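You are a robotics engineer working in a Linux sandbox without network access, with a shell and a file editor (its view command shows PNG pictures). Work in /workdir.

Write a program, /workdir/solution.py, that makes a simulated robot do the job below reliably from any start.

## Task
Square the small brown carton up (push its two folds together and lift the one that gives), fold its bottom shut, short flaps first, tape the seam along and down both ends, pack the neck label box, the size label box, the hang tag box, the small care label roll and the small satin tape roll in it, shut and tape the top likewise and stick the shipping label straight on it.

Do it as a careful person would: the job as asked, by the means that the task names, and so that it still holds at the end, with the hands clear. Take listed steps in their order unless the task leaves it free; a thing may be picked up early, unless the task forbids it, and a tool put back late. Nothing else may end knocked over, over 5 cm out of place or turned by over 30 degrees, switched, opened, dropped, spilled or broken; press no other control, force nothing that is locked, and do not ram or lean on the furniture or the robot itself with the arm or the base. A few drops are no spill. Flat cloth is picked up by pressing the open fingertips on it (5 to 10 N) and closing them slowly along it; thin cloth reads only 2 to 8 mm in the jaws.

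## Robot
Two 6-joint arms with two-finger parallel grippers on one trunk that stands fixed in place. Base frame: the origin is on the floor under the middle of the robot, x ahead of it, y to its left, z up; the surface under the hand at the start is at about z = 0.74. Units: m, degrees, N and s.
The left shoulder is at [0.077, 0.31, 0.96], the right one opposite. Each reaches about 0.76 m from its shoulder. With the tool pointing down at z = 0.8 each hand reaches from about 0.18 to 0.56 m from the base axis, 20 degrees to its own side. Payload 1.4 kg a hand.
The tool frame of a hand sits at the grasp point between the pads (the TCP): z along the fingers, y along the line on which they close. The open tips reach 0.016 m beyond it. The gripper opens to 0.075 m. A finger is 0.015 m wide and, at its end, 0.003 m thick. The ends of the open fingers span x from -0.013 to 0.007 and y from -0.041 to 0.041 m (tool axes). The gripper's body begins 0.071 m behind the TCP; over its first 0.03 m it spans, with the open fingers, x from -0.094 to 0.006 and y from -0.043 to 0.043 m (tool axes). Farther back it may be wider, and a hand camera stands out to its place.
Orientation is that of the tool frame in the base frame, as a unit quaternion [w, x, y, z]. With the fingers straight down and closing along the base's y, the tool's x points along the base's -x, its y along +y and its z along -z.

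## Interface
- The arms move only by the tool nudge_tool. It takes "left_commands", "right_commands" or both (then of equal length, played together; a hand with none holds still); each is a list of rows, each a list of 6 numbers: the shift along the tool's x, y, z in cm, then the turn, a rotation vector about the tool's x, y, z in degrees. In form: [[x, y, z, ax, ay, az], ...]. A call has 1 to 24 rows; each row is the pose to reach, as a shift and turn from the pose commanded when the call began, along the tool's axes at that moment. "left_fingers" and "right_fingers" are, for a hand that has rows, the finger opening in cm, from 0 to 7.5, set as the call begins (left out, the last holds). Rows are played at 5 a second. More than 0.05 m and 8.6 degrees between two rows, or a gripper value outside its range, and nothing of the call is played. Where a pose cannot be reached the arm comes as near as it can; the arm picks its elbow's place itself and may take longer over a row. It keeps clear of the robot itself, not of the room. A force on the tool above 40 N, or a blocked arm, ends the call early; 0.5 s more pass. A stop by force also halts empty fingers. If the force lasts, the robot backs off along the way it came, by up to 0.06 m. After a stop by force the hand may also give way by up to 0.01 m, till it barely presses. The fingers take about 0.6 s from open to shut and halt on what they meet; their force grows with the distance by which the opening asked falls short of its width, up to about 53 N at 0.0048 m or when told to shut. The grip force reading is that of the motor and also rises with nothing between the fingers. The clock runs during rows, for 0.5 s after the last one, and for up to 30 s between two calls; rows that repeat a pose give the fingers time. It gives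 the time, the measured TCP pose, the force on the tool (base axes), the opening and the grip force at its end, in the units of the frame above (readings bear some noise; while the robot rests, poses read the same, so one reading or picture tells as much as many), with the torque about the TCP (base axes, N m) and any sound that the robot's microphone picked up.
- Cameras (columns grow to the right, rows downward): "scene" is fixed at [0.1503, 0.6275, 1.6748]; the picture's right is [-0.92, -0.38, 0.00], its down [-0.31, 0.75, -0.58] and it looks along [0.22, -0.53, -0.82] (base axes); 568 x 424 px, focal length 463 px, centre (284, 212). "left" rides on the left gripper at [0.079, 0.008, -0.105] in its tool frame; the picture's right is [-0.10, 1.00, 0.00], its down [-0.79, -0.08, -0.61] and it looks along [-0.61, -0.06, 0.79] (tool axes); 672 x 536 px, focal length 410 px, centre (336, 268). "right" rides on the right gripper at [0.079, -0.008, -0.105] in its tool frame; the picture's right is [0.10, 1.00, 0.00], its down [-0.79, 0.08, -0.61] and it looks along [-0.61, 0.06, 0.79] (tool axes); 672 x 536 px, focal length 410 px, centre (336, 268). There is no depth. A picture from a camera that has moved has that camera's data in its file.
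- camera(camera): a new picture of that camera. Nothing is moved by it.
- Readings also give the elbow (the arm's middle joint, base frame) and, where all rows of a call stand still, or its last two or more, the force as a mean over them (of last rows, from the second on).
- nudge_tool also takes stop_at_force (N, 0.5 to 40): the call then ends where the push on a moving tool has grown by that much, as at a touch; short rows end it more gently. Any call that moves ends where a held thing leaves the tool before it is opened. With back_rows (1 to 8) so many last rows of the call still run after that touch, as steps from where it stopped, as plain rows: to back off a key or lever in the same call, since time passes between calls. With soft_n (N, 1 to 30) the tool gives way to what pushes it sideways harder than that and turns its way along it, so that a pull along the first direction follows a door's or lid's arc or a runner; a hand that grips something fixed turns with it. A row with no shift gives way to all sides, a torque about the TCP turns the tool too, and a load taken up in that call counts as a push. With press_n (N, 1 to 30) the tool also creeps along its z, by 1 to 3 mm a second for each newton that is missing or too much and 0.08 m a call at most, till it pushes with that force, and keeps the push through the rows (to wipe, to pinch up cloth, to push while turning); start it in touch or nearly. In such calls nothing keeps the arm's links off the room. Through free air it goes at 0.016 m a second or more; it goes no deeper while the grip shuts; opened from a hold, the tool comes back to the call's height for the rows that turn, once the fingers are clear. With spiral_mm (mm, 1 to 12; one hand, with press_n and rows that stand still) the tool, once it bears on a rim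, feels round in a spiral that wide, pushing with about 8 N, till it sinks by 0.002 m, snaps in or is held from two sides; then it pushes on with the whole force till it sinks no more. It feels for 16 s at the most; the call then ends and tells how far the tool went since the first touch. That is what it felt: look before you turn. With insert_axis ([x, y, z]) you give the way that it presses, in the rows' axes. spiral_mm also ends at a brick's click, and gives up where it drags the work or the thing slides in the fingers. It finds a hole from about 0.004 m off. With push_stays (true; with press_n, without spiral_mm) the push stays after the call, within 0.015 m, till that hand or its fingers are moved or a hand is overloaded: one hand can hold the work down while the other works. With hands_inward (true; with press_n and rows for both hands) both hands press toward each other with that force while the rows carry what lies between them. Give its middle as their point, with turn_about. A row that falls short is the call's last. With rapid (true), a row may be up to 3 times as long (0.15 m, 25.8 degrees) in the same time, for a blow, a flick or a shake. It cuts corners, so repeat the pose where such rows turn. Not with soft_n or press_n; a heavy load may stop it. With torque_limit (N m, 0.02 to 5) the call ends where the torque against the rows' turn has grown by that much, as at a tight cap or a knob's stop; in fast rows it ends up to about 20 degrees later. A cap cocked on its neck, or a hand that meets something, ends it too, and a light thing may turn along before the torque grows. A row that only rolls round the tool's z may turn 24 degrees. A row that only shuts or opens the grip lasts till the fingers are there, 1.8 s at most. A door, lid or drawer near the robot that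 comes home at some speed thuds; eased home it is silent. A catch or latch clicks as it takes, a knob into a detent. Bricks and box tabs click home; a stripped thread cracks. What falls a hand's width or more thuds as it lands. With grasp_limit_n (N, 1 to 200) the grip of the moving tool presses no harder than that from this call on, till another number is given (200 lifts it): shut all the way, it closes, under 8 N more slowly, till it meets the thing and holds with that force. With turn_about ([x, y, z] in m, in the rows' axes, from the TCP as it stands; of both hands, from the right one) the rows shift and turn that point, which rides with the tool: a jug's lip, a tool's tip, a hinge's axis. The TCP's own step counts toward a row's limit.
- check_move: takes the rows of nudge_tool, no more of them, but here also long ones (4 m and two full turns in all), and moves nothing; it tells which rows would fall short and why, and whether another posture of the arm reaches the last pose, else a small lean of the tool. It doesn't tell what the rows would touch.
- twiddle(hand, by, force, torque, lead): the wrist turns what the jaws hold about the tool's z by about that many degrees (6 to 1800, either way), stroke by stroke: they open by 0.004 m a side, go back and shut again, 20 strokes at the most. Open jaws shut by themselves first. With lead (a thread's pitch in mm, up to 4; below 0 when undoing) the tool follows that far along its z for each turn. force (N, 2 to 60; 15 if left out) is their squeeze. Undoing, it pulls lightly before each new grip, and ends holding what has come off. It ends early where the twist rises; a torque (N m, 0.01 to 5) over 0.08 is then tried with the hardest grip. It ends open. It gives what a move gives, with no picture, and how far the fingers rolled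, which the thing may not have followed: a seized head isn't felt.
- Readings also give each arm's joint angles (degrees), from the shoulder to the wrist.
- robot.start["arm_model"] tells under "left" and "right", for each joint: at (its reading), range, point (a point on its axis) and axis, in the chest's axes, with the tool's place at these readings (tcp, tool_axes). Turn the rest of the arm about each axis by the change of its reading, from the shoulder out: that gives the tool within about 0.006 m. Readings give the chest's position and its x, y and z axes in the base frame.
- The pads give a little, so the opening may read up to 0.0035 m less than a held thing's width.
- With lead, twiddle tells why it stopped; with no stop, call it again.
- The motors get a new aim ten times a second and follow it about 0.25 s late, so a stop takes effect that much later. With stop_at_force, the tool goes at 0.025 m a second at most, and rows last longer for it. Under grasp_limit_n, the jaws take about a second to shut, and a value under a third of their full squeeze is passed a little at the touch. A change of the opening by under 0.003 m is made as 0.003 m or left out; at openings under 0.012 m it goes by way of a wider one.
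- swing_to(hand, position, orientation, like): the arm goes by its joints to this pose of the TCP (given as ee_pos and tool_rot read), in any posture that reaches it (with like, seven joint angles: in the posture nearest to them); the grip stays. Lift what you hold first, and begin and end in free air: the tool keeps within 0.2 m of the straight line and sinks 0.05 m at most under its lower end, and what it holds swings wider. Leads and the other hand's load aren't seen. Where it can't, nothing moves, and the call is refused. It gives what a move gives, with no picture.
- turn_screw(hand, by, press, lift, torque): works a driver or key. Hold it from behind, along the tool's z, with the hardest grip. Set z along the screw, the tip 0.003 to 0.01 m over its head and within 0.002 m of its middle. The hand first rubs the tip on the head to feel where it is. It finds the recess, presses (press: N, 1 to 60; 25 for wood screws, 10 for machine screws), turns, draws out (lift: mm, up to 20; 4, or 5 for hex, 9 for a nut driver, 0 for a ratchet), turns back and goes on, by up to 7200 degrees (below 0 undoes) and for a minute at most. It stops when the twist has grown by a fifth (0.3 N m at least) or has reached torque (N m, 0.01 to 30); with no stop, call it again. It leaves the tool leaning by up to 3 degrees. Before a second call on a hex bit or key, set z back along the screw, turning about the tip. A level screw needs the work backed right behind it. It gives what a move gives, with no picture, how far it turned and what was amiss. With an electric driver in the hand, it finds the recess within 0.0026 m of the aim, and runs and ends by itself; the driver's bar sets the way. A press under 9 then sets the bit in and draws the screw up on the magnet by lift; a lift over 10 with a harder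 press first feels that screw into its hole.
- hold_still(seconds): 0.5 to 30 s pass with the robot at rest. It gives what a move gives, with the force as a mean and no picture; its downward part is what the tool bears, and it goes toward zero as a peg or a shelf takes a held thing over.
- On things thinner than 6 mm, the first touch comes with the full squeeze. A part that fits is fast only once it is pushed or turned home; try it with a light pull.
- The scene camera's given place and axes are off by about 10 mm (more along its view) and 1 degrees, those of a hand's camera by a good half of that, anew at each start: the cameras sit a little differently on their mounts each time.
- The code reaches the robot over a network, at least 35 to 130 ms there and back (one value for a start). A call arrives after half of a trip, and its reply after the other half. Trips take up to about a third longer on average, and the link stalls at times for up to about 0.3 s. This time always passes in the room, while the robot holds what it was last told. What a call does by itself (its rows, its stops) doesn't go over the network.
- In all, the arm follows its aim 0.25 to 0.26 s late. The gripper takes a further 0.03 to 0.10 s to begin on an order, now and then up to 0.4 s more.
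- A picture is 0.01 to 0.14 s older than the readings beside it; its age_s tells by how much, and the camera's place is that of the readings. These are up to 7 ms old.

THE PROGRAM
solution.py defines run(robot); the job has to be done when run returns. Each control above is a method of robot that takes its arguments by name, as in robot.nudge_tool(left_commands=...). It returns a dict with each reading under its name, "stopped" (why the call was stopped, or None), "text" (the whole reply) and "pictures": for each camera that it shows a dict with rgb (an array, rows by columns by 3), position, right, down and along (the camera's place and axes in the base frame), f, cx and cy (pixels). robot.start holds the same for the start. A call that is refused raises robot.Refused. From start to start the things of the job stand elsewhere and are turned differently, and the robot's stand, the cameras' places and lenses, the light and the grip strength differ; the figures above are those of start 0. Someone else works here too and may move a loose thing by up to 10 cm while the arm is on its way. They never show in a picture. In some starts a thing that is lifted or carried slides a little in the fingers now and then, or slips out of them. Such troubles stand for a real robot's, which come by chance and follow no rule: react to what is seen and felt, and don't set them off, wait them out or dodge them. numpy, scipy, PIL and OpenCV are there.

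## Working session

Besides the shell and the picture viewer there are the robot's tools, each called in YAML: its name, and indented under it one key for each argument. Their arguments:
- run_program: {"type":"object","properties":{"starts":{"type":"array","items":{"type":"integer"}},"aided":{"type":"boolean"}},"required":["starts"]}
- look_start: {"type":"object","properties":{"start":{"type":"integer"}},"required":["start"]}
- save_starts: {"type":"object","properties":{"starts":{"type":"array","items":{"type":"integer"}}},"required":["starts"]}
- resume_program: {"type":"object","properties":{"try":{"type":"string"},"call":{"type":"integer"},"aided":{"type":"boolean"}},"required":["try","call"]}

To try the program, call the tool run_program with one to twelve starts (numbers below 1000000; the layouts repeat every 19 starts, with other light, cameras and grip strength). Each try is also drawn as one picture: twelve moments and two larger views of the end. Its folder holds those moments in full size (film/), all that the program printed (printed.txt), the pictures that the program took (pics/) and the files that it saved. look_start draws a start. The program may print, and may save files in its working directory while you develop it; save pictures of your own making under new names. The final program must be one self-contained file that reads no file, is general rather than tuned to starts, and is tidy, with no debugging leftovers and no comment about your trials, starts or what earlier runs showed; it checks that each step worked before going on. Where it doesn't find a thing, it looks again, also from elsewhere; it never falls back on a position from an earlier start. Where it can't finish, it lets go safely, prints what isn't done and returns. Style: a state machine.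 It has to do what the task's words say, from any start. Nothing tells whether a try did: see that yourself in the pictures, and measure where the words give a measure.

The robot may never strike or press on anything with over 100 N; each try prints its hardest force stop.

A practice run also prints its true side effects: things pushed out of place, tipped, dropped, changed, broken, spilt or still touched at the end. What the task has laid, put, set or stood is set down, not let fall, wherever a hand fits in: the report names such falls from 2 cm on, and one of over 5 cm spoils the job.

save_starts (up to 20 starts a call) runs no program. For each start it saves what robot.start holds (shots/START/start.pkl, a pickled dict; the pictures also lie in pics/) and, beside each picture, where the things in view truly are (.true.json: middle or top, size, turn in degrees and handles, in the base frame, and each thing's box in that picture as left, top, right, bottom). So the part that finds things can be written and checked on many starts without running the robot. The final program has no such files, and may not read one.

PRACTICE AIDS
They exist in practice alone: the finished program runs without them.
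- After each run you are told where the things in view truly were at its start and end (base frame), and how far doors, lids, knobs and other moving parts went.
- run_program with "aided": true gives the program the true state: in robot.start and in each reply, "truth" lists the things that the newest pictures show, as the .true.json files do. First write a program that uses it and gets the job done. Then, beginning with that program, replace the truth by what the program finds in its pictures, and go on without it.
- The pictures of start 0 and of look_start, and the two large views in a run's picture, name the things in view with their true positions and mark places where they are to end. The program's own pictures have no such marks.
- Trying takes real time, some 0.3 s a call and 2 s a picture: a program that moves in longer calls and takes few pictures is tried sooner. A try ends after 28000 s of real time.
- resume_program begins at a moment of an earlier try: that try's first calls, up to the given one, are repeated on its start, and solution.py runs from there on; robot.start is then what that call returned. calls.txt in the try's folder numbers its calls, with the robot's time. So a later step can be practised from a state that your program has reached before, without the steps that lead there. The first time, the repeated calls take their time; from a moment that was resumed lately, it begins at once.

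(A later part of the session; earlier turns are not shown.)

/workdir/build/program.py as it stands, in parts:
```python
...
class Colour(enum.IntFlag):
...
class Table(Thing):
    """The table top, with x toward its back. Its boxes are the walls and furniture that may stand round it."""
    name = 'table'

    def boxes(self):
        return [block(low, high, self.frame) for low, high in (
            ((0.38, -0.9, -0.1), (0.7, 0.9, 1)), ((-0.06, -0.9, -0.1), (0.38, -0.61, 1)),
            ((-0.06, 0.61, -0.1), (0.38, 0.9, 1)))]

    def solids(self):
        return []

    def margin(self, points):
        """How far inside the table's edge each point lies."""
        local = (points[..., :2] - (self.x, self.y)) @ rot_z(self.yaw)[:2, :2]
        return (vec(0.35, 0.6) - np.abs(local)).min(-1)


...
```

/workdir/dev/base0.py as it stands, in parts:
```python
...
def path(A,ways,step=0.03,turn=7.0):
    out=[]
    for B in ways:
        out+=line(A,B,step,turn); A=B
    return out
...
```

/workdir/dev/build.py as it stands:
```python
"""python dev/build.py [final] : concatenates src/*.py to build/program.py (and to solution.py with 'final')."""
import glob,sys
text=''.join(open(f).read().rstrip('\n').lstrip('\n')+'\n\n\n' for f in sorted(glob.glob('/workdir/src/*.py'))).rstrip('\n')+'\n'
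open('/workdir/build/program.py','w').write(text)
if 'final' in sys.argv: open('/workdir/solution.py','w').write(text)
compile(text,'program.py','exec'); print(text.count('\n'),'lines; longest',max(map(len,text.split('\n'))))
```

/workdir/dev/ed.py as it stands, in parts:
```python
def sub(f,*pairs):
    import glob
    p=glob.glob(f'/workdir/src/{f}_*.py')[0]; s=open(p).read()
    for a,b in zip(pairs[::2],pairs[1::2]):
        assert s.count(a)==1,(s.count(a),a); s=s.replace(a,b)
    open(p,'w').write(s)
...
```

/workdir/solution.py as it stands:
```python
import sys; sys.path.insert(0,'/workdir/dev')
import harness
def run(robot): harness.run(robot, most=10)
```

```bash
cd /workdir && cat src/h_eyes.py && cat dev/harness.py
```

```text
# ------------------------------------------------------------------------------------------ finding things

PLACE = {'x': 0.015, 'y': 0.015, 'yaw': 6}
HINT, MATCH, SURE = 0.3, 0.55, 0.75
UNSEEN = [block((0.17, -0.9, TABLE), (1.1, 0.9, 0.87)), block((0.62, -0.9, TABLE), (1.1, 0.9, 1.1)),
          block((0.42, -0.9, TABLE), (1.1, -0.58, 1.7))]
SURVEY = (((0.36, 0.36), (0.36, -0.47)), ((0.6, 0.32), (0.62, -0.36)), ((0.42, 0.1), (0.62, -0.08)))
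OUTSKIRTS = ((0.45, -0.62), (0.2, -0.62), (0.0, -0.65), (0.7, -0.55), (0.38, -0.2), (0.3, 0.52), (0.55, 0.52),
             (0.25, 0.15), (0.72, 0.1))


def find(thing, views, spreads, others):
    """Searches whole pictures for a thing; its best fit and how well that matches."""
    evidence = [Evidence(view, thing, others) for view in views]
    marks = [apply(inverse(pose(rot_z(thing.yaw), (thing.x, thing.y, 0))), mark) for mark in thing.marks()]
    points = np.vstack(marks)
    middle, size = (points.min(0) + points.max(0)) / 2, np.ptp(points[:, :2], axis=0).max()
    parts = [mark.mean(0) for mark in marks] if len(marks) < 3 else [middle]

    def guess(point, yaw, part=middle):
        return thing.placed((*(point - rot_z(yaw) @ part)[:2], yaw))

    def promise(point):
        near = sorted(evidence, key=lambda item: -item.amount(point, size / 2))[:3]
        guesses = [guess(point, yaw, part) for yaw in thing.turns(point) for part in parts]
        covers = [sum(item.overlap(each.marks()) for item in near) for each in guesses]
        order = np.argsort(covers)[::-1]
        area = sum(item.view.cover(guesses[order[0]].marks()).sum() for item in near)
        return max(covers) / (1 + area), [guesses[k] for k in order[:4]], near

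    spreads = thing.unknowns({**spreads, 'x': size / 6, 'y': size / 6, 'yaw': 15})
    patches = [(abs(math.log(count / (1 + item.view.cover(guess(point, 0).marks()).sum()))), point)
               for item in evidence for point, count in item.view.blobs(item.score > 0, middle[2])]
    spots, best = [], (thing, 0.0)
    for misfit, point in sorted(patches, key=lambda patch: patch[0]):
        if misfit < 1.5 and len(spots) < 30 and all(math.dist(point, spot) > size / 3 for spot in spots):
            spots.append(point)
    for _, guesses, near in sorted(map(promise, spots), key=lambda lead: -lead[0])[:4]:
        rough = max((search(each, near, spreads) for each in guesses), key=lambda result: result[1])[0]
        best = max(best, refine(rough, near, spreads), key=lambda result: result[1])
        if best[1] > SURE:
            break
    return best


def find_table(views):
    """Fits the table top to the places that show its colour and to those that show the floor round it."""
    cells = np.stack(np.meshgrid(np.arange(-40, 120), np.arange(-100, 100), 0, indexing='ij'), -1)[:, :, 0] / 100
    top, floor = (sum(lookup(view.has(colour), view.pixels(cells + TABLE * EZ)).astype(int) for view in views)
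                  for colour in (Colour.TABLE, Colour.FLOOR))
    top, floor = np.float32(top > 3 * floor), np.float32(floor > top)
    offsets = np.moveaxis(np.mgrid[-80:81, -80:81], 0, -1) / 100

    def fitted(yaw):
        depth = Table(0, 0, yaw).margin(offsets)
        inside, rim = np.float32(depth > 0), np.float32(np.abs(depth) < 0.04)
        score = (cv2.filter2D(top, -1, inside * (0.1 + 0.3 * rim), borderType=cv2.BORDER_CONSTANT)
                 + cv2.filter2D(floor, -1, rim * (1 - inside) - inside, borderType=cv2.BORDER_CONSTANT))
        return score.max(), Table(*cells.reshape(-1, 3)[score.argmax(), :2], yaw)

    score, table = max(map(fitted, np.arange(-60, 61, 1.5)), key=lambda result: result[0])
    if score < 500:
        raise Setback('the table was not seen')
    return table


def patch(x, y):
    return lattice([block((x - 0.15, y - 0.15, TABLE), (x + 0.15, y + 0.15, TABLE))], 0.075)


class Eyes:
    """Takes the hand cameras to where they see things, and keeps the scene up to date."""

    def __init__(self, rig, scene):
        self.rig, self.scene = rig, scene

    def shoot(self, subjects, boxes, distances=(0.42, 0.56), elevations=(50, 88), earlier=(), side=EZ):
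        """A picture by each arm of the points given for it, rather from one side and not as the earlier ones."""
        goals = {}
        for arm, points in subjects.items():
            other = self.rig.other(arm)
            Q, cameras, shown = viewpoints(arm, points, distances, elevations, boxes,
                                           Body(other, goals[other], OPEN) if other in goals else at_rest(other))
            novelty = np.min([np.linalg.norm(cameras[:, :3, 3] - view.camera[:3, 3], axis=1) for view in earlier]
                             + [np.full(len(Q), 0.15)], axis=0)
            merit = 4 * shown + 8 * novelty - cameras[:, :3, 2] @ side - np.abs(Q - arm.aim).max(1) / 150
            if len(Q):
                goals[arm] = Q[np.argmax(merit)]
        if goals:
            self.rig.travel(goals, boxes, grip=OPEN, rest=1)
        return [self.rig.photograph(arm) for arm in goals]

    def survey(self):
        """Calibrates the arms against the flat carton and finds every thing."""
        self.scene.clear()
        views = [view for spots in SURVEY
                 for view in self.shoot({arm: patch(*spot) for arm, spot in zip(self.rig.arms, spots)}, UNSEEN)]
        blank = self.rough_blank(views)
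        for arm in self.rig.arms:
            views += self.walk_round(arm, blank)
        self.scene.note(calibrate(self.rig.arms, views, blank))
        self.scene.note(find_table(views))
        board, quality = find(Board(0, 0, 0), views, {}, self.scene.values())
        if quality > HINT:
            self.scene.note(board)
        plainest_first = sorted(GOODS, key=lambda good: isinstance(good, PrintedRoll))
        for thing in (Gun(0.45, -0.5, 0), Label(0.6, -0.3, 0), *plainest_first):
            self.seek(thing, views, self.rig.arms, UNSEEN)
        label = self.scene['shipping label']
        self.scene.note(label.placed(self.scene.note(self.feeder_under(label, views)).place))

    @staticmethod
    def feeder_under(label, views):
        """The feeder is at that end of the label where the pictures show least else than its dark colour."""
        def doubt(feeder):
            pixels = [view.flags[view.cover(feeder.solids()) & ~view.cover(label.solids(), 3) & view.clear]
                      for view in views]
            return np.mean(np.concatenate(pixels) != int(feeder.colour))

        return min((Feeder(label.x, label.y, wrap(label.yaw + turn)) for turn in (0, 180)), key=doubt)

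    @staticmethod
    def rough_blank(views):
        """The flat carton is by far the largest patch of card."""
        patches = [(size * math.dist(point, view.camera[:3, 3]) ** 2, point) for view in views
                   for point, size in view.blobs(view.has(Colour.CARD), TABLE)]
        if not patches:
            raise Setback('the flat carton was not found')
        point = max(patches, key=lambda each: each[0])[1]
        evidence = [Evidence(view, Carton(0, 0, 0)) for view in views]
        guesses = [Carton(*(point + rot_z(yaw) @ EY * WIDTH / 2)[:2], yaw) for yaw in range(-50, 51, 25)]
        return max((search(guess, evidence, {'x': 0.04, 'y': 0.04, 'yaw': 15}) for guess in guesses),
                   key=lambda result: result[1])[0]

    def walk_round(self, arm, blank):
        """Pictures of the flat carton from postures as unlike each other as can be."""
        other = self.rig.other(arm)
        self.rig.travel({other: other.rest}, UNSEEN)
        points = np.array([blank.at(0, y, z) for y in np.linspace(-0.185, 0.185, 6) for z in (-0.127, 0.127)])
        Q, _, shown = viewpoints(arm, points, (0.27, 0.48), (38, 88), UNSEEN, at_rest(other))
        if not len(Q):
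            raise Setback('the flat carton cannot be looked at')
        Q, chosen, views = Q[shown >= min(0.7, np.percentile(shown, 80))], [arm.aim], []
        for _ in range(8):
            unlike = np.linalg.norm((Q[:, None] - np.array(chosen)) * (1.5, 1.5, 1, 1, 1.5, 0.6), axis=2).min(1)
            chosen.append(Q[np.argmax(unlike)])
        while len(chosen) > 1:
            nearest = 1 + np.argmin(np.abs(np.array(chosen[1:]) - arm.aim).max(1))
            self.rig.travel({arm: chosen.pop(nearest)}, UNSEEN, rest=1)
            views.append(self.rig.photograph(arm))
        return views

    def seek(self, thing, views, arms, boxes):
        """Finds a thing in the pictures at hand, or else looks over the table for it, adding to them."""
        def nearest(spot):
            return min(arms, key=lambda arm: math.dist(arm.root[:2], spot))

        spots = sorted([*OUTSKIRTS, *sum(SURVEY, ())], key=lambda spot: math.dist(spot, thing.place[:2]))
        new, others = views, self.scene.others(thing)
        while True:
            found, quality = find(thing, new, {}, others) if new else (None, 0.0)
            if HINT < quality < SURE:
                closer = self.inspect(found, [nearest(found.place[:2])], boxes, earlier=views)
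                found, quality = find(thing, closer, {}, others)
                views += closer
            if quality > MATCH:
                return self.scene.note(found)
            if not spots:
                raise Setback(f'the {thing.name} was not found')
            spot = spots.pop(0)
            new = self.shoot({nearest(spot): patch(*spot)}, boxes + self.scene.boxes(), (0.36, 0.56), earlier=views)
            views += new

    def inspect(self, thing, arms, boxes, further=0.0, earlier=()):
        """Pictures of a thing from as near as shows the whole of it."""
        points = thing.points()[::3 if isinstance(thing, Carton) else 1]
        size = np.ptp(points, axis=0).max()
        distances = (0.17 + 0.45 * size + further, 0.3 + 0.6 * size + further)
        return self.shoot(dict.fromkeys(arms, points), boxes + self.scene.boxes(), distances, (40, 80), earlier)

    def match(self, states, views, spreads):
        """The thing as the pictures show it, starting from the states that it may be in; or None."""
        others, best = self.scene.others(states[0]), (None, MATCH)
        for fitting, state in itertools.product((fit, find), states):
            found, quality = fitting(state, views, state.unknowns(spreads), others)
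            if quality > best[1]:
                best = replace(found, yaw=state.yaw + wrap(found.yaw - state.yaw, state.period)), quality
            if best[0] and state is states[-1]:
                return self.scene.note(best[0])
        return None

    def sight(self, thing, arms, otherwise=(), **spreads):
        """A thing that is expected in that state, or else in others, or None; spreads name what may differ."""
        views = []
        self.scene.note(thing)
        for further in (0.0, 0.08):
            views += self.inspect(thing, arms, [], further, views)
            found = views and self.match([thing, *otherwise], views, {**PLACE, **spreads})
            if found:
                return found
        return None

    def look(self, thing, arms, otherwise=(), **spreads):
        """Like sight, but a thing that is not where it was is searched for."""
        found = self.sight(thing, arms, otherwise, **spreads)
        if not found and isinstance(thing, Carton):
            raise Setback('the carton does not look as it should')
        return found or self.seek(thing, [], arms, [])

    def glance(self, thing, arm):
        """A last look from where the hand hovers, in case the thing has been moved meanwhile; None if unsure."""
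        spreads = thing.unknowns({**PLACE, 'base': 0.003})
        found, quality = fit(thing, [self.rig.photograph(arm)], spreads, self.scene.others(thing))
        if quality < SURE:
            return None
        self.scene.note(replace(found, base=TABLE))
        return found

    def taped(self, points, aside, normal, tint, arm):
        """Whether the points on the carton are by tint redder than the card aside, or glint; None if unseen."""
        for view in self.shoot({arm: points}, self.scene.boxes(), (0.2, 0.36), (20, 85), side=3 * unit(normal + EZ)):
            beside = np.vstack([points + aside, points - aside])
            facing = unit(view.camera[:3, 3] - points.mean(0)) @ normal > 0.2
            if facing and min(view.shows(points), view.shows(beside)) > 0.4:
                red, green, blue = np.log(view.colours(points) / np.median(view.colours(beside), axis=0)).T
                return bool(np.mean((red - green > tint) | (blue > 0.25)) > 0.8)
        return None
"""solution.py stub: harness.run(robot, resume=('061_start11', 23), until='tape', most=4). Logs to log.txt, overlays ov/, states st/."""
import sys,os,pickle,time,shutil,traceback,builtins; sys.path.insert(0,'/workdir/build'); sys.path.insert(0,'/workdir/dev')
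import program as P
from program import *
from offline import overlay,classes
np.set_printoptions(suppress=True,precision=1,linewidth=250)
def mm(v): return '('+','.join(f'{1000*x:.0f}' for x in v)+')'
def short(t):
    if t is None: return 'None'
    s=f'{t.name} {mm((t.x,t.y))} {t.yaw:.1f}'
    if isinstance(t,Carton): s+=f' {t.stance} w{t.wall:.0f} n{t.near:.0f} f{t.far:.0f} r{t.right:.0f} l{t.left:.0f}'
    return s
class Spy:
    def __init__(s,robot):
        s.robot,s.Refused,s.start=robot,robot.Refused,robot.start; s.calls=0; s.t=robot.start['time_s']; s.truth={}; s.last=robot.start; s.pics=0
        s.to_world=np.eye(4); s.f=open('log.txt','w',buffering=1)
    def log(s,*a): print(f'{s.calls:3d} {s.t:5.0f}',*a,file=s.f)
    def __getattr__(s,name):
        def call(**k):
            try: r=getattr(s.robot,name)(**k)
            except s.Refused as e: s.log('REFUSED',name,str(e)[:300]); raise
            s.calls+=1; s.pics+=name=='camera'; s.t=r.get('time_s',s.t); s.truth={t['name']:t for t in r.get('truth',[])}
            if name!='camera': s.last=r
            for l in r.get('text','').split('\n'):
                if any(w in l for w in ('heard','leant','out of reach','stopped','short')) and not l.startswith('truth'): s.log('  TEXT',l[:240])
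            return r
        return call
    def true(s,thing):
        "truth minus estimate, world frame"
        T=next((v for n,v in s.truth.items() if n.endswith(thing.name) and 'centre' in v),None)
        if T is None: return ''
        c=apply(s.to_world,vec(*T['centre'])); yaw=T['yaw']+azimuth(s.to_world[:3,0])
        if isinstance(thing,Carton):
            mine=min(thing.panels()[0][[0,2]],key=lambda p:math.dist(p,c)); out=f'err {mm(c-mine)} {wrap(yaw+90-thing.yaw,180):.0f} tilt {T["tilt"]}'
            for n,v in s.truth.items():
                if 'carton' in n and 'now' in v and (n.endswith('left wall') or ('flap' in n and ('top' in n)==(thing.stance=='upright'))): out+=f' {n.split()[3][0] if "flap" in n else "W"}{v["now"]:.0f}'
            return out
        return f'err {mm(c[:2]-thing.place[:2])} z{1000*c[2]:.0f} {wrap(yaw-thing.yaw+90*isinstance(thing,Label),thing.period):.0f} tilt {T.get("tilt")}'
def run(robot,resume=None,until=None,most=5,edit=None,count=999):
    spy=Spy(robot); os.makedirs('ov',exist_ok=True); os.makedirs('st',exist_ok=True); shutil.copy('/workdir/build/program.py','program.txt')
    n=0
    if resume:
        n=resume[1]; d=pickle.load(open(f'/workdir/runs/{resume[0]}/st/{n:03d}.pkl','rb')); job=d['job']
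        spy.calls,spy.to_world=d['calls'],d['to_world']; job.rig.robot=spy; job.state=getattr(job,d['state']); job.rig.read(robot.start)
        if n and 'table' not in job.scene: job.rig.table=job.layout.table=job.scene.note(Table(*pickle.load(open('/workdir/tmp/tables.pkl','rb'))[int(resume[0].split('start')[1])%19]))
        if edit: edit(job)
    else: job=Job(spy)
    def where(): return '/'.join(f.name for f in traceback.extract_stack()[:-2] if f.filename.endswith('program.py') and f.name not in('step','play','move'))+':'+str([f.lineno for f in traceback.extract_stack() if f.filename.endswith('program.py') and f.name==(job.state.__name__)][:1])
    play=Rig.play
    def logged(rig,*m,**o):
        try: play(rig,*m,**o)
        finally:
            w=where(); free='travel' in w; c=job.scene.get('carton')
            if job.state.__name__ in DETAIL and not free: show(job,w[-22:],*(x.arm for x in m))
            else: spy.log(' ',w,*(f'{x.arm.name[0].upper()} lag{mm(x.arm.lag)}'+('' if free else f' F{np.round(spy.last[x.arm.name+"_wrist_force"]).astype(int).tolist()} w{1000*x.arm.width:.1f}') for x in m),'|',spy.true(c) if c else '')
    Rig.play=logged
    seen=[0]
    def shown(kind,thing,views,r):
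        spy.log('   ',kind,f'q{r[1]:.2f}',short(r[0]),'|',spy.true(r[0]),f'[ov{seen[0]}]')
        vs=sorted(views,key=lambda v:-(v.cover(r[0].marks())&v.clear).sum())[:2]
        if vs: cv2.imwrite(f'ov/{seen[0]}.jpg',np.hstack([overlay(v,[r[0]]) for v in vs])[:420,:,::-1])
        if len(views)<5:
            keep=[(v.arm.name,v.q,v.width,v.other,v.lens,v.focal,cv2.imencode('.png',v.rgb)[1]) for v in views]
            pickle.dump((thing,r,keep,dict(job.scene),n),open(f'ov/{seen[0]}.pkl','wb'))
        seen[0]+=1; return r
    fit0,find0,share0=P.fit,P.find,Eyes.taped
    P.fit=lambda t,v,s,o=(): shown('fit',t,v,fit0(t,v,s,o))
    P.find=lambda t,v,s,o: shown('find',t,v,find0(t,v,s,o))
    def share(*a):
        r=share0(*a); spy.log('    share',r,'pic',spy.pics); return r
    Eyes.taped=share
    shift0=P.gun_shift
    def shift(a,b):
        r=shift0(a,b); spy.log('    gun_shift',r,'pic',spy.pics); return r
    P.gun_shift=shift
    look0=Eyes.look
    def look(*a,**k):
        r=look0(*a,**k)
        if job.state.__name__ in DETAIL: scene_pic(job)
        return r
    Eyes.look=look
    cal=P.calibrate
    def calibrate(arms,views,carton):
        pickle.dump([(v.arm.name,v.q,v.width,v.other,v.lens,v.focal,cv2.imencode('.png',v.rgb)[1]) for v in views],open('survey.pkl','wb'))
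        c=cal(arms,views,carton); T=spy.truth.get('small brown carton')
        if T: spy.to_world=pose(rot_z(c.yaw),(c.x,c.y,0))@inverse(pose(rot_z(T['yaw']+90),(*T['centre'][:2],0)))
        spy.log('calibrated',short(c),T and (T['centre'],T['yaw']),*(a.offset for a in arms)); return c
    P.calibrate=calibrate
    P.print=lambda *a: (spy.log('PRINT',*a),builtins.print(f'{spy.t:.0f}',*a))
    base=sum(job.setbacks.values())
    try:
        while job.state:
            name=job.state.__name__; state,job.state,job.rig.robot=job.state,None,None
            pickle.dump(dict(job=job,state=name,calls=spy.calls,to_world=spy.to_world),open(f'st/{n:03d}.pkl','wb')); job.state,job.rig.robot=state,spy
            spy.log(f'STATE {n} {name}')
            if name==until or sum(job.setbacks.values())-base>=most or count==0: break
            job.step(); n+=1; count-=1
            if name=='survey' and job.layout:
                L=job.layout; spy.log('LAYOUT',*(short(t)[7:24] for t in (L.blank,L.bottom,L.spit,L.top)),short(L.parked)); pickle.dump((job.scene,L.table),open('scene.pkl','wb'))
    except Exception: spy.log(traceback.format_exc()); print(traceback.format_exc(limit=-2))
    print('end',n,job.state and job.state.__name__,len(job.done)); return job
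def show(job,tag,*arms):
    "truth of carton parts in the frame of the scene's carton"
    spy=job.rig.robot; c=job.carton; I=inverse(c.frame)@spy.to_world; out=[]
    for n,v in sorted(spy.truth.items()):
        k=n.replace('small brown carton','').split()
        if 'carton' not in n or 'inside' in n: continue
        if not k or k==['back','wall']: out.append(('F' if not k else 'B')+mm(apply(I,vec(*v['centre'])))+(f'y{wrap(v["yaw"]+azimuth(I[:3,0])+90,180):.0f}' if not k else ''))
        if 'now' in v and (k==['left','wall'] or 'flap' in k) and abs(v['now'])>1.5: out.append(f'{k[0][0]}{k[1][0]}{v["now"]:.0f}')
    spy.log('SHOW',tag,*out,*(a.name[0].upper()+mm(rot_z(-c.yaw)@a.lag)+'ff'+nn(rot_z(-c.yaw)@a.push[:3])+'+'+nn(rot_z(-c.yaw)@residual(a)) for a in arms))
def nn(v): return '('+','.join(f'{x:.1f}' for x in v)+')'
DETAIL=set()
def residual(arm):
    "extra force at the fingertips that the joint errors show"
    T=arm.goal; p=apply(T,vec(-.008,0,.008)); J=np.column_stack([(apply(arm.tool(arm.aim+.01*e),vec(-.008,0,.008))-p)/rad(.01) for e in np.eye(6)])
    w=1/STIFFNESS; return np.linalg.lstsq(J.T*w[:,None],rad(arm.aim-arm.q),rcond=None)[0]
def scene_pic(job): job.rig.robot.camera(camera='scene')
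def gunshow(job,tag):
    "true roller centre in the carton's frame (across, along, over the lid) and the gun's true axis"
    spy=job.rig.robot; scene_pic(job); g=spy.truth.get('red tape gun'); c=job.carton; I=inverse(c.frame)@spy.to_world
    exp=inverse(c.frame)@job.right.actual@inverse(TAPING_GRIP)
    if not g: spy.log('GUN',tag,'unseen',job.rig.sounds); return
    m,h=apply(I,vec(*g['centre'])),apply(I,vec(*g['handles'][0]))
    H=vec(-.0935,-.019,0); d=m-h; ang=math.atan2(-d[1],-d[2])-math.atan2(.019,.0935)
    R=np.column_stack([(0,-math.sin(ang),-math.cos(ang)),(0,-math.cos(ang),math.sin(ang)),-EX])
    spy.log('GUN',tag,'centre',mm(m-EZ*LID),'read',mm(exp[:3,3]-EZ*LID),'lean %.1f'%deg(ang),'dx',mm(d[:1]),'roller',mm(m+R@ROLLER-EZ*LID),'read',mm(apply(exp,ROLLER)-EZ*LID),g['yaw'],g['tilt'],'res',nn(rot_z(-c.yaw)@residual(job.right)),job.rig.sounds,spy.true(c))
```

```bash
cd /workdir && cat src/k_job.py | head -330
```

```text
# ------------------------------------------------------------------------------------------------ the job

def require(condition, trouble):
    if not condition:
        raise Setback(trouble)


def near(thing, other, distance, angle):
    return math.dist(thing.place[:2], other.place[:2]) < distance and abs(wrap(thing.yaw - other.yaw)) < angle


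class Job:
    """The state machine. A state is a method that does one step and returns the next state."""
    SETBACKS, VISITS = 5, 30
    STEPS = ('carton squared up', 'bottom shut and taped', 'goods packed', 'top shut and taped', 'label stuck on',
             'tape gun put back')

    def __init__(self, robot):
        self.rig, self.scene = Rig(robot), Scene()
        self.eyes, self.layout = Eyes(self.rig, self.scene), None
        self.arms = self.left, self.right = self.rig.arms
        self.state, self.done = self.survey, set()
        self.setbacks, self.visits = collections.Counter(), collections.Counter()
        self.unpacked, self.gun_home, self.taken = [good.name for good in GOODS], None, {}

    def run(self):
        while self.state:
            self.step()
        missing = [step for step in self.STEPS if step not in self.done]
        print('Not done: ' + '; '.join(missing) if missing else 'The job is done.')

    def step(self):
        name = self.state.__name__
        key = name, len(self.done), len(self.unpacked)
        self.visits[key] += 1
        try:
            require(self.visits[key] <= self.VISITS, 'no headway')
            self.state = self.state()
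        except Setback as setback:
            print(f'{name}: {setback}')
            self.setbacks[key] += 1
            self.let_go()
            self.state = self.after_setback(name) if self.setbacks[key] <= self.SETBACKS else self.after_failure(name)

    def after_setback(self, name):
        """Most states look first and can simply be tried again; the others go by way of one that does."""
        detours = {self.review_tube: ('square_up', 'stand_up'), self.review_station: ('bring_to_station',),
                   self.review_flaps: ('fold_short_flaps', 'fold_far_flap', 'fold_near_flap', 'hold_down', 'start_tape',
                                       'run_tape', 'check_tape'),
                   self.review_turn: ('turn_over', 'pack'), self.check_label: ('stick_label',)}
        return next((review for review, names in detours.items() if name in names), self.state)

    def after_failure(self, name):
        if name == 'withdraw':
            return None
        return self.return_gun if self.gun_home and name != 'return_gun' else self.withdraw

    @property
    def carton(self):
        return self.scene['carton']

    @property
    def station(self):
        return self.layout.bottom if self.carton.stance == 'inverted' else self.layout.top

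    # Moves that several states use.

    def play(self, *motions, **options):
        self.rig.play(*motions, **options)

    def move(self, goals, grip=None, past=(), rest=0):
        self.rig.travel(goals, self.scene.boxes(*past), grip, rest=rest)

    def lift(self, *arms, height=0.04):
        """Takes the push off and draws the hands up, and back if they cannot go straight up."""
        def way_out(arm):
            T = arm.goal
            ends = [shifted(raised(T, height * up), -T[:3, 2] * height * (1 - up)) for up in (1, 0.5, 0)]
            return next((end for end in ends if arm.room(end) > 2), ends[-1])

        self.play(*(arm.to(way_out(arm), push=[ZERO]) for arm in arms))

    def approach(self, arm, thing, hover, opening):
        """Hovers over a thing, and gives its place after a last look at it."""
        other = self.rig.other(arm)
        self.move({arm: hover} if other.push.any() else {arm: hover, other: other.rest}, opening, rest=2)
        glimpsed = self.eyes.glance(thing, arm)
        seen = glimpsed or self.eyes.look(thing, [arm])
        require(near(seen, thing, 0.03, 15), f'the {thing.name} is not where it was')
        if not glimpsed:
            self.move({arm: hover}, opening)
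        return seen

    def grip(self, arm, thing, T, width):
        """Shuts the fingers gently on a thing, and then hard if it is the gun."""
        self.play(arm.to(raised(T, 0.025), T))
        self.play(arm.stay(5, grip=0.0), grasp_limit_n=15)
        if isinstance(thing, Gun):
            self.play(arm.stay(3, grip=0.0), grasp_limit_n=200)
        require(abs(arm.width - width) < 0.007, f'the fingers did not close on the {thing.name}')
        self.taken[arm] = thing, T

    def take_up(self, arm, held, load=None):
        """Lifts what the hand has gripped and makes sure that it has come along."""
        width, arm.held, arm.load = arm.width, held, load
        self.play(arm.to(raised(arm.goal, 0.05)))
        require(abs(arm.width - width) < 0.007, 'the thing slipped out')

    def release(self, arm, opening):
        arm.load = None
        self.play(arm.stay(1))
        self.play(arm.stay(3, grip=min(opening, OPEN)), grasp_limit_n=200)
        arm.held = None
        self.taken.pop(arm, None)

    def put(self, arm, T, past=()):
        """Sets what the hand holds down on the table."""
        width = arm.width
        self.move({arm: raised(T, 0.05)}, past=past)
        require(abs(arm.width - width) < 0.007, 'the thing slipped out')
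        self.play(arm.to(raised(T, 0.002), step=0.012))
        self.release(arm, width + 0.024)
        self.lift(arm, height=0.055)

    def put_back(self, arm):
        thing, T = self.taken[arm]
        self.put(arm, T, [thing])

    def let_go(self):
        """Puts back what the hands hold, notes where a thing that has slipped out fell, and draws the hands clear."""
        for arm in self.arms:
            with contextlib.suppress(Setback):
                if arm in self.taken and arm.width > 0.01:
                    self.put_back(arm)
            if arm in self.taken:
                thing, T = self.taken.pop(arm)
                under = arm.actual @ inverse(T) @ thing.frame
                self.scene.note(thing.placed((*under[:2, 3], azimuth(under[:3, 0]))))
            arm.held = arm.load = None
        with contextlib.suppress(Setback):
            self.play(*(arm.stay(3, [ZERO], min(OPEN, arm.width + 0.015)) for arm in self.arms), grasp_limit_n=200)
        for arm in self.arms:
            with contextlib.suppress(Setback):
                for _ in range(4):
                    self.lift(arm)
                    if box_gaps(*arm.balls(arm.aim), self.scene.boxes() or FIXTURES).min() > 0.005:
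                        break

    def pick(self, grasp):
        """Takes a good and gives the place that it had."""
        arm, good = grasp.arm, grasp.good
        hover = raised(grasp.pose(grasp.aligned(good)), HOVER)
        good = grasp.aligned(self.approach(arm, good, hover, grasp.opening))
        T = grasp.pose(good)
        self.grip(arm, good, T, good.size[1])
        self.take_up(arm, good.balls(T))
        return good

    def relocate(self, grasp, place):
        good = self.pick(grasp)
        self.put(grasp.arm, grasp.pose(place), [good])
        if not self.eyes.glance(self.scene.note(place), grasp.arm):
            self.eyes.look(place, [grasp.arm])

    # The states.

    def survey(self):
        for arm in self.arms:
            self.rig.synchronise(arm, 0.005)
        self.eyes.survey()
        self.rig.table = self.scene['table']
        self.layout = Layout(self.rig, self.scene)
        return self.clear_space

    def clear_space(self):
        """Moves the goods out of the room that the carton and the hands need."""
        packing = replace(self.layout.spit, stance='upright')
        stowage = Stowage(self.layout, self.unpacked, packing, self.layout.keep_out(self.carton))
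        for good in stowage.misplaced():
            if relocation := stowage.relocation(good):
                self.relocate(*relocation)
                return self.clear_space
            print(f'there is no better place for the {good.name} yet')
        return self.drag_blank

    def drag_blank(self):
        """Slides the flat carton to its station under the fingertips of both hands."""
        blank = self.eyes.look(self.carton, self.arms)
        if near(blank, self.layout.blank, 0.018, 6):
            return self.square_up
        route = [blank, *self.layout.route(blank)]
        ways = {arm: self.layout.dragging(arm, route) for arm in self.arms}
        self.move({arm: raised(way[0], 0.04) for arm, way in ways.items()}, 0.0)
        self.play(*(arm.to(way[0]) for arm, way in ways.items()))
        self.play(*(arm.stay(2, -4 * EZ) for arm in self.arms))
        strides = {arm: np.diff(np.array(way)[:, :3, 3], axis=0) for arm, way in ways.items()}
        self.scene.note(route[-1])
        self.play(*(arm.along(way[1:], [2.8 * d / max(np.linalg.norm(d), 0.004) - 4 * EZ for d in strides[arm]])
                    for arm, way in ways.items()))
        self.lift(*self.arms)
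        return self.drag_blank

    def square_up(self):
        """Pushes the two folds together and lifts the right one, well past square since the card springs back."""
        left, right = self.arms
        across = self.carton.toward(EY)
        tube = self.carton.placed(self.carton.place - 0.008 * across)
        guides = {left: fence_pose, right: arc_pose}
        beside = {left: shifted(fence_pose(tube, 2), 0.018 * across - 0.002 * EZ), right: arc_pose(tube, 2)}
        self.move({arm: raised(T, 0.04) for arm, T in beside.items()}, 0.0)
        self.play(*(arm.to(T, step=0.012, grip=GAUGE * (arm is right)) for arm, T in beside.items()))
        self.play(*(arm.stay(3, -3 * EZ) for arm in self.arms))
        floor = {arm: np.clip(arm.lag[2], -0.004, 0.004) for arm in self.arms}

        def swing(start, end, share=1.0):
            walls = steps(start, end, 1.5 if max(start, end) < 15 else 3)
            self.play(*(arm.along([raised(guides[arm](tube, wall), floor[arm]) for wall in walls],
                                  [share * squeeze(arm, tube, wall) for wall in walls]) for arm in self.arms))

        def leave(start, end, share):
            swing(start, end, share)
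            self.play(*(arm.to(shifted(arm.goal, 0.04 * EZ + 0.05 * arm.side * across), push=[ZERO])
                        for arm in self.arms))

        def slack():
            """How much nearer the hands are to each other than their aims, less what they bend under the push."""
            return (right.lag - left.lag) @ across - 0.0008 * right.push[:3] @ across

        self.scene.note(tube)
        self.play(left.to(raised(beside[left], floor[left] + 0.002), raised(fence_pose(tube, 2), floor[left]),
                          step=0.005, push=[ZERO, -1.5 * across]),
                  right.to(raised(arc_pose(tube, tube.wall), floor[right]), step=0.005))
        self.play(left.stay(3, -5 * across), right.stay(3, 5 * across - 2 * EZ))
        require(slack() < 0.028, 'the fingers missed a fold')
        self.play(*(arm.stay(6, squeeze(arm, tube, tube.wall)) for arm in self.arms))
        seated, stages = slack(), np.maximum((0, 14, 40), tube.wall)
        for start, end in zip(stages, stages[1:]):
            swing(start, end)
            if not seated - 0.011 < slack() < 0.04:
                leave(end, tube.wall, 0.25)
                raise Setback('the fold did not give')
        self.scene.note(replace(tube, wall=SPRUNG))
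        swing(stages[-1], OVERBEND)
        self.rig.wait(1)
        leave(OVERBEND, SPRUNG + 5, 0.0)
        return self.review_tube

    def review_tube(self):
        """Sees how far the tube has got: still flat, open, or standing."""
        lying = self.carton if self.carton.stance == 'lying' else replace(self.layout.blank, wall=SPRUNG)
        tube = self.eyes.look(self.carton, self.arms, [self.layout.stood, replace(lying, wall=8.0), lying], wall=12)
        if tube.stance != 'lying':
            return self.bring_to_station
        if tube.wall > 38:
            return self.stand_up
        if tube.wall < AJAR:
            self.scene.note(replace(tube, wall=2.0))
            return self.drag_blank
        return self.square_up

    def stand_up(self):
        """Pinches the upper bottom flap and swings the tube up to stand on its top flaps."""
        right = self.right
        entry, swing = self.layout.righting(self.carton)
        self.move({self.left: self.left.rest, right: entry[0]}, 0.06)
        self.play(right.to(*entry[1:], step=0.02))
        self.play(right.along(padded(line(entry[-1], swing[0], 0.012), 6), grip=0.0))
        require(right.width > 0.001, 'the fingers missed the flap')
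        self.scene.note(self.layout.stood)
        self.play(right.to(*swing[1:-1], step=0.018))
        self.play(right.to(swing[-1], step=0.01))
        self.play(right.stay(3, grip=0.04))
        self.play(right.to(shifted(swing[-1], EZ * 0.01 - swing[-1][:3, 2] * 0.04)))
        return self.review_tube

    def bring_to_station(self):
        """Carries the carton by its short flaps to where it is shut, and sets its corners square."""
        carton, station = self.carton, self.station
        if near(carton, station, 0.02, 6) and abs(carton.wall - 90) < 6:
            self.done.add('carton squared up')
            return self.park_gun
        lift, pull = (0.012, 2 * EZ) if carton.stance == 'upright' else (0.006, ZERO)
        self.move({arm: pinch_pose(arm, carton, HOVER) for arm in self.arms}, 0.04)
        self.play(*(arm.to(pinch_pose(arm, carton)) for arm in self.arms))
        self.play(*(arm.stay(4, grip=0.0) for arm in self.arms))
        require(min(arm.width for arm in self.arms) > 0.001, 'the fingers missed a flap')
        self.play(*(arm.to(pinch_pose(arm, carton, lift), step=0.006, push=pull) for arm in self.arms))
        stops = [replace(station, wall=91.0)]
        if carton.wall < 80:
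            stops.insert(0, sheared(self.layout.stood))
        for stop in stops:
            route = passing(self.carton, stop)
            self.scene.note(stop)
            self.play(*(arm.along([pinch_pose(arm, each, lift) for each in route]) for arm in self.arms))
            if stop is not stops[-1]:
                self.rig.wait(7)
        self.play(*(arm.to(pinch_pose(arm, self.carton), step=0.006, push=ZERO) for arm in self.arms))
        self.play(*(arm.stay(3, grip=0.04) for arm in self.arms))
        self.lift(*self.arms, height=HOVER)
        return self.review_station

    def review_station(self):
        self.eyes.look(self.carton, self.arms, wall=6)
        return self.bring_to_station

    def swing_gun(self, place):
        """Turns the gun on the table by its handle."""
        right = self.right
        gun = self.eyes.look(self.scene['tape gun'], [right])
        if near(gun, place, 0.02, 8):
            self.gun_home = self.gun_home or gun
            return True
        gun = self.approach(right, gun, raised(gun.frame @ TURNING_GRIP, 0.06), 0.05)
        start, end = gun.frame @ TURNING_GRIP, place.frame @ TURNING_GRIP
        self.grip(right, gun, start, HANDLE)
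        self.gun_home = self.gun_home or gun
        self.play(right.to(raised(start, 0.02), raised(end, 0.02), end, step=0.012))
        self.release(right, 0.05)
        self.scene.note(place)
        self.lift(right, height=0.06)
        return False

    def park_gun(self):
        return self.fold_short_flaps if self.swing_gun(self.layout.parked) else self.park_gun

    def begin_fold(self, arm, fold):
        """Brings the slant of the fingers up to a flap from its outside; gives the flap's angle."""
        angle = min(getattr(self.carton, fold.flap), 40)
        T = fold.pose(self.carton, angle)
        outside = shifted(T, self.carton.toward(FLAPS[fold.flap] * 0.016))
```

```bash
cd /workdir && cat src/k_job.py | tail -n +331
```

```text
        self.move({arm: raised(outside, 0.018)}, 0.0)
        self.play(arm.to(outside, T, step=0.009, push=[ZERO]))
        return angle

    def press(self, arm, fold, *angles):
        for start, end in zip(angles, angles[1:]):
            if end > start:
                self.play(fold.press(arm, self.carton, start, end))
                shortfall = arm.lag @ self.carton.toward(fold.normal(end))
                require(-0.035 < shortfall < 0.008, f'the {fold.flap} flap did not fold')

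    def fold_short_flaps(self):
        """Creases the right flap well past shut, then folds the left one and holds both down with one hand."""
        left, right = self.left, self.right
        self.move({left: left.rest})
        carton, past_shut = self.carton, 112 if self.carton.stance == 'inverted' else 105
        self.press(right, RIGHT_FOLD, self.begin_fold(right, RIGHT_FOLD), 60, past_shut)
        self.rig.wait(3)
        self.play(right.along([RIGHT_FOLD.pose(carton, angle) for angle in steps(past_shut, 40, 12)], [ZERO]))
        carton = self.eyes.look(replace(carton, right=64.0), [left], wall=3, right=8, far=5, near=3)
        require(carton.right > 50, 'the right flap sprang back')
        self.press(right, LEFT_FOLD, self.begin_fold(right, LEFT_FOLD), 60, 98)
        self.play(right.to(BRIDGE.pose(carton, 100), step=0.01, push=BRIDGE.push(carton, 100)))
        self.scene.note(replace(carton, right=92.0, left=92.0))
        return self.fold_far_flap

    def fold_far_flap(self):
        """Folds the far flap over the short ones; the right hand leaves them and pins it."""
        left, right, carton = self.left, self.right, self.carton
        start = self.begin_fold(left, FAR_FOLD)
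        self.press(left, FAR_FOLD, start, max(start, 25), 50)
        if right.push.any():
            T = raised(right.goal, 0.06)
            self.play(right.to(T, shifted(T, carton.toward((-0.02, -0.04, 0.05))), step=0.02, push=[ZERO]))
        self.press(left, FAR_FOLD, 50, 70, 93)
        self.scene.note(replace(carton, far=90.0, right=90.0, left=90.0))
        self.move({right: raised(pin_pose(carton), 0.025)}, 0.0)
        self.play(right.to(pin_pose(carton), step=0.008))
        self.play(right.stay(2, -8 * EZ))
        self.lift(left)
        return self.fold_near_flap

    def fold_near_flap(self):
        """Folds the near flap and keeps both shut with the left hand, across the seam."""
        left, right = self.left, self.right
        carton = self.eyes.look(self.carton, [left], far=8)
        require(carton.far > SHUT, 'the far flap sprang up')
        self.press(left, NEAR_FOLD, self.begin_fold(left, NEAR_FOLD), 46, 90)
        self.play(left.stay(3, -13 * EZ), right.to(raised(right.goal, 0.04), push=[ZERO]))
        carton = self.eyes.look(carton.shut(), [right], near=8, far=8)
        require(min(carton.near, carton.far) > SHUT, 'the long flaps sprang up')
        self.scene.note(carton.shut())
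        return self.start_tape

    def review_flaps(self):
        """Sees which flaps are still open after a setback."""
        carton = self.carton
        states = [replace(carton, near=near_angle, far=far_angle, right=short, left=short)
                  for near_angle, far_angle, short in ((0, 0, 0), (0, 0, 60), (0, 50, 85), (50, 50, 85), (90, 90, 90))]
        carton = self.eyes.look(carton, self.arms, states, near=12, far=12)
        if not self.layout.workable(carton):
            if max(carton.right, carton.left) < 25:
                return self.bring_to_station
            carton = self.slide(carton.placed(self.station.place))
        if min(carton.near, carton.far) > SHUT:
            self.scene.note(carton.shut())
            return self.hold_down
        return self.fold_far_flap if carton.far > 25 else self.fold_short_flaps

    def hold_down(self):
        """Lays the left hand across flaps that have stayed shut, as it lies after folding them."""
        T = NEAR_FOLD.pose(self.carton, 90)
        self.move({self.left: raised(T, 0.025)}, 0.0)
        self.play(self.left.to(T, step=0.008))
        self.play(self.left.stay(3, -13 * EZ))
        return self.start_tape

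    def start_tape(self):
        """Takes the gun and gets the tape to catch on the right end; else lays the gun down to begin anew."""
        right, carton = self.right, self.carton
        gun = self.eyes.look(self.scene['tape gun'], [right])
        gun = self.approach(right, gun, raised(gun.frame @ TAPING_GRIP, 0.06), 0.05)
        self.grip(right, gun, gun.frame @ TAPING_GRIP, HANDLE)
        gripped = self.rig.photograph(right)
        self.take_up(right, GUN_BALLS, GUN_LOAD)
        self.move({right: taping_pose(carton, *TAPE_START[0, :3])}, past=[gun])
        if gun_shift(gripped, self.rig.photograph(right)) > 28:
            print('the tape gun has slid in the fingers')
        elif any(self.catch_tape(attempt) for attempt in range(3)):
            return self.run_tape
        else:
            print('the tape has not caught')
        self.put_back(right)
        require(near(self.eyes.look(carton, [right]), carton, 0.012, 3), 'the carton has shifted')
        return self.start_tape

    def catch_tape(self, attempt):
        """Rolls a little on the right end, higher and harder each time; backs off unless the tape is then heard."""
        higher = vec(0, 0.005, 0, 0, 0) * attempt
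        start, catch = TAPE_START + higher, TAPE_CATCH * (1, 1, 1, 1 + 0.15 * attempt, 1) + higher
        self.rig.sounds.clear()
        self.roll([*start, catch[0]], 0.012)
        self.roll(catch, 0.003)
        if 'rip' not in self.rig.sounds:
            self.roll([catch[-1], *start[1::-1]], 0.012)
            return False
        return True

    def roll(self, way, step):
        self.play(rolling(self.right, self.carton, way, step))
        require(np.linalg.norm(self.right.lag) < 0.026, 'the tape gun has snagged')

    def run_tape(self):
        """Rolls the strip up the right end, along the seam and down the left end."""
        left, gun = self.left, self.scene['tape gun']
        for part in (TAPE_RISE[:3], TAPE_RISE[2:]):
            self.roll(part, 0.012)
        self.lift(left, height=0.02)
        anchor = self.layout.anchor(self.carton)
        self.move({left: raised(anchor, 0.02)}, 0.0, [gun])
        self.play(left.to(anchor, step=0.008))
        self.play(left.stay(2, ANCHOR_PUSH))
        for part in (TAPE_FALL[:4], TAPE_FALL[3:8], TAPE_FALL[7:]):
            self.roll(part, 0.007)
        unbroken = 'snap' not in self.rig.sounds
        self.roll(TAPE_CUT, 0.007)
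        self.lift(left, height=0.02)
        self.move({left: left.rest}, past=[gun])
        self.put_back(self.right)
        require(unbroken, 'the tape broke on the way')
        return self.check_tape

    def seam_taped(self, carton, arm):
        """Whether the half of the seam on the arm's side is taped; None if it cannot be seen."""
        ends = sorted((0, arm.side * LENGTH / 2))
        seam = lattice([block((-0.008, ends[0], LID), (0.008, ends[1], LID), carton.frame)], 0.008)
        return self.eyes.taped(seam, carton.toward(EX * 0.048), EZ, 0.08, arm)

    def end_taped(self, carton, arm):
        end = arm.side * (LENGTH / 2 + CARD)
        tail = lattice([block((-0.008, end, LID - 0.034), (0.008, end, LID - 0.014), carton.frame)], 0.005)
        return self.eyes.taped(tail, carton.toward(EX * 0.048), carton.toward(EY * arm.side), 0.04, arm)

    def check_tape(self):
        carton = self.eyes.look(self.carton, self.arms)
        for arm, taped in itertools.product(self.arms, (self.seam_taped, self.end_taped)):
            require(taped(carton, arm) is not False, f'tape is missing toward the {arm.name} end')
        self.done.add('bottom shut and taped' if carton.stance == 'inverted' else 'top shut and taped')
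        return self.turn_over if carton.stance == 'inverted' else self.stick_label

    def slide(self, station):
        """Slides and turns the shut carton between both hands."""
        carton = self.carton
        force = 2.5 if carton.stance == 'inverted' else 4.0
        route = passing(carton, station, turn=4.5)

        def squeeze(arm, each):
            return each.toward(unit(EX - EY)) * force * arm.side

        self.move({arm: cage_pose(arm, carton, 0.015, 0.04) for arm in self.arms}, 0.05)
        self.play(*(arm.to(cage_pose(arm, carton, 0.015), cage_pose(arm, carton), step=0.012) for arm in self.arms))
        self.play(*(arm.stay(2, squeeze(arm, carton)) for arm in self.arms))
        self.scene.note(station)
        self.play(*(arm.along([cage_pose(arm, each) for each in route], [squeeze(arm, each) for each in route])
                    for arm in self.arms))
        self.play(*(arm.to(cage_pose(arm, station, 0.015), cage_pose(arm, station, 0.015, 0.04), push=[ZERO])
                    for arm in self.arms))
        return self.eyes.look(station, self.arms)

    def turn_over(self):
        """Lifts the carton between both hands, rolls it half a turn and sets it on its taped bottom."""
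        carton = self.carton
        if not near(carton, self.layout.spit, 0.02, 8):
            self.slide(carton.placed(self.layout.spit.place))
            return self.turn_over

        def through(stages, **options):
            ways = {arm: [spit_pose(arm, carton, *stage) for stage in stages] for arm in self.arms}
            self.play(*(arm.along(way, **options) for arm, way in ways.items()))

        self.move({arm: spit_pose(arm, carton, SPIT_GRIP, 0, 0.02) for arm in self.arms}, 0.0)
        through([(SPIT_GRIP, 0, out) for out in steps(0.02, 0, 0.007)])
        self.play(*(arm.stay(3, carton.toward(-13 * EY * arm.side)) for arm in self.arms))
        through([(height, 0) for height in steps(SPIT_GRIP, SPIT_CLEAR, 0.012)])
        self.scene.note(carton.turned_over())
        through([(SPIT_CLEAR, roll) for roll in steps(0, SPIT_ROLL, 6.9)])
        through([(height, SPIT_ROLL) for height in steps(SPIT_CLEAR, SPIT_DOWN, 0.01)])
        through([(SPIT_DOWN + 0.005, SPIT_ROLL - 5, out) for out in steps(0, 0.025, 0.01)], push=[ZERO])
        return self.review_turn

    def review_turn(self):
        """Sees where the carton stands, and by the tape on its top whether it is still bottom up."""
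        carton = self.eyes.look(self.carton, self.arms)
        if len(self.unpacked) == len(GOODS):
            upright = carton.stance == 'upright'
            inverted = carton.turned_over() if upright else carton
            if all(self.seam_taped(inverted, arm) is upright for arm in self.arms):
                self.scene.note(carton.turned_over())
        return self.pack if self.carton.stance == 'upright' else self.turn_over

    def pack(self):
        """Packs the next good; one that stands awkwardly is first put down somewhere handier."""
        if not self.unpacked:
            self.done.add('goods packed')
            return self.bring_to_station
        left, carton, good = self.left, self.carton, self.scene[self.unpacked[0]]
        stowage = Stowage(self.layout, self.unpacked, carton)
        grade, grasp = stowage.fetching(good, self.scene.boxes(good))
        if grade != stowage.DIRECT:
            relocation = stowage.relocation(good)
            require(relocation, f'the {good.name} is out of reach')
            self.relocate(*relocation)
            return self.pack
        good = self.pick(grasp)
        berthed = BERTHS[good.name].holding(good, carton)
        T, opening = grasp.pose(berthed), good.size[1] + 0.012
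        way = threaded(left, shifted(T, carton.toward((0, 0.006, 0.006))), opening, left.held, carton)
        self.move({left: way[-1]}, past=[good])
        require(abs(left.width - good.size[1]) < 0.007, 'the thing slipped out')
        self.play(left.along(way[::-1] + [raised(T, 0.003), T]))
        require(np.linalg.norm(left.lag) < 0.02, f'the {good.name} did not go in')
        require(abs(left.width - good.size[1]) < 0.007, 'the thing slipped out')
        self.release(left, opening)
        del self.scene[self.unpacked.pop(0)]
        self.play(left.along(way))
        return self.review_turn

    def stick_label(self):
        """Peels the label off its feeder, lays its free end on the far flap, lets go and presses it down."""
        left, right, carton = self.left, self.right, self.carton
        station, hold = self.layout.labelling(carton)
        if station is not carton:
            self.slide(station)
            return self.stick_label
        self.move({left: left.rest})
        label = self.eyes.look(self.scene['shipping label'], [right])
        (before, pinch, *way_off), (above, laid, *way_out) = hold.peeling(label), hold.laying(carton)
        self.move({right: before}, 0.03)
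        for back in (0.0, 0.004, 0.008):
            self.play(right.to(shifted(pinch, label.toward(-EX * back)), step=0.01))
            self.play(right.stay(4, grip=0.0))
            if right.width < 0.0015:
                break
            self.play(right.stay(3, grip=0.03))
        else:
            self.play(right.to(before, step=0.01))
            raise Setback('the fingers shut on the feeder')
        self.play(right.to(*way_off, step=0.01))
        right.held = hold.balls()
        self.move({right: above, left: raised(dab_pose(carton, 0.06), 0.06)}, 0.0, [label])
        self.play(right.to(laid, step=0.01))
        self.dab(0.035)
        self.release(right, 0.015)
        self.play(right.to(*way_out, step=0.01))
        self.scene.note(stuck_label(carton))
        self.move({right: right.rest})
        for along, across in ((0, 0), (-0.036, 0.018), (-0.036, -0.018), (0.036, -0.018), (0.036, 0.018)):
            self.dab(along, across)
        self.lift(left)
        return self.check_label

    def dab(self, along, across=0.0):
        T = dab_pose(self.carton, along, across)
        self.play(self.left.to(raised(self.left.goal, 0.012), raised(T, 0.012), T, push=[ZERO]))
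        self.play(self.left.stay(2, -5 * EZ))

    def check_label(self):
        """The label is on the carton, or else still on its feeder."""
        meant = self.scene.note(stuck_label(self.eyes.look(self.carton, [self.left])))
        label = self.eyes.sight(meant, [self.left])
        if not label:
            label = self.eyes.sight(Label(*self.scene['label feeder'].place), [self.right])
            require(label, 'the label is neither on the carton nor on its feeder')
            return self.stick_label
        if near(label, meant, 0.03, 10):
            self.done.add('label stuck on')
        else:
            print('the label has stuck askew')
        return self.return_gun

    def return_gun(self):
        if not self.swing_gun(self.gun_home):
            return self.return_gun
        self.done.add('tape gun put back')
        return self.withdraw

    def withdraw(self):
        self.move({arm: arm.rest for arm in self.arms})


def run(robot):
    Job(robot).run()
```

```bash
cd /workdir && cat dev/ed.py dev/st.py && python - <<'E'
import sys; sys.path.insert(0,'dev')
from ed import *
sub('e',"    name = 'table'\n","    name, colour = 'table', Colour.TABLE\n")
E
python dev/build.py && grep -n "scene.values()\|scene.others\|scene\.items\|in self.scene\b\|in scene\b" src/*.py; ls runs/091_start31 runs/091_start31/ov | head -40
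```

```text
def sub(f,*pairs):
    import glob
    p=glob.glob(f'/workdir/src/{f}_*.py')[0]; s=open(p).read()
    for a,b in zip(pairs[::2],pairs[1::2]):
        assert s.count(a)==1,(s.count(a),a); s=s.replace(a,b)
    open(p,'w').write(s)
def between(f,a,b,new):
    import glob
    p=glob.glob(f'/workdir/src/{f}_*.py')[0]; s=open(p).read(); assert s.count(a)==1,(s.count(a),a)
    i=s.index(a); j=s.index(b,i+1) if b else len(s); open(p,'w').write(s[:i]+new+s[j:])
import sys; sys.path.insert(0,'/workdir/dev')
from offline import *
import glob
def state(run,n):
    d=pickle.load(open(min(glob.glob(f'/workdir/runs/{run}*/st/{n:03d}.pkl'),key=len),'rb')); return d['job']
def views_of(job,keep):
    out=[]
    for name,q,w,other,lens,f,png in keep:
        v=View.__new__(View); v.arm=getattr(job,name); v.q,v.width,v.other,v.lens,v.focal=q,w,other,lens,f; v.rgb=cv2.imdecode(png,1); v.flags=classify(v.rgb); v.place(); out.append(v)
    return out
def look_of(run,k):
    thing,r,keep,sc,n=pickle.load(open(min(glob.glob(f'/workdir/runs/{run}*/ov/{k}.pkl'),key=len),'rb')); job=state(run,max(n,1))
    return thing,r,views_of(job,keep),Scene(sc),job
2806 lines; longest 120
src/h_eyes.py:103:        board, quality = find(Board(0, 0, 0), views, {}, self.scene.values())
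src/h_eyes.py:159:        new, others = views, self.scene.others(thing)
src/h_eyes.py:183:        others, best = self.scene.others(states[0]), (None, MATCH)
src/h_eyes.py:213:        found, quality = fit(thing, [self.rig.photograph(arm)], spreads, self.scene.others(thing))
runs/091_start31:
calls.txt
film
film.png
log.txt
ov
pics
printed.txt
program.txt
scene.pkl
solution.py
st
survey.pkl

runs/091_start31/ov:
0.jpg
1.jpg
2.jpg
3.jpg
4.jpg
5.jpg
6.jpg
6.pkl
7.jpg
8.jpg
```

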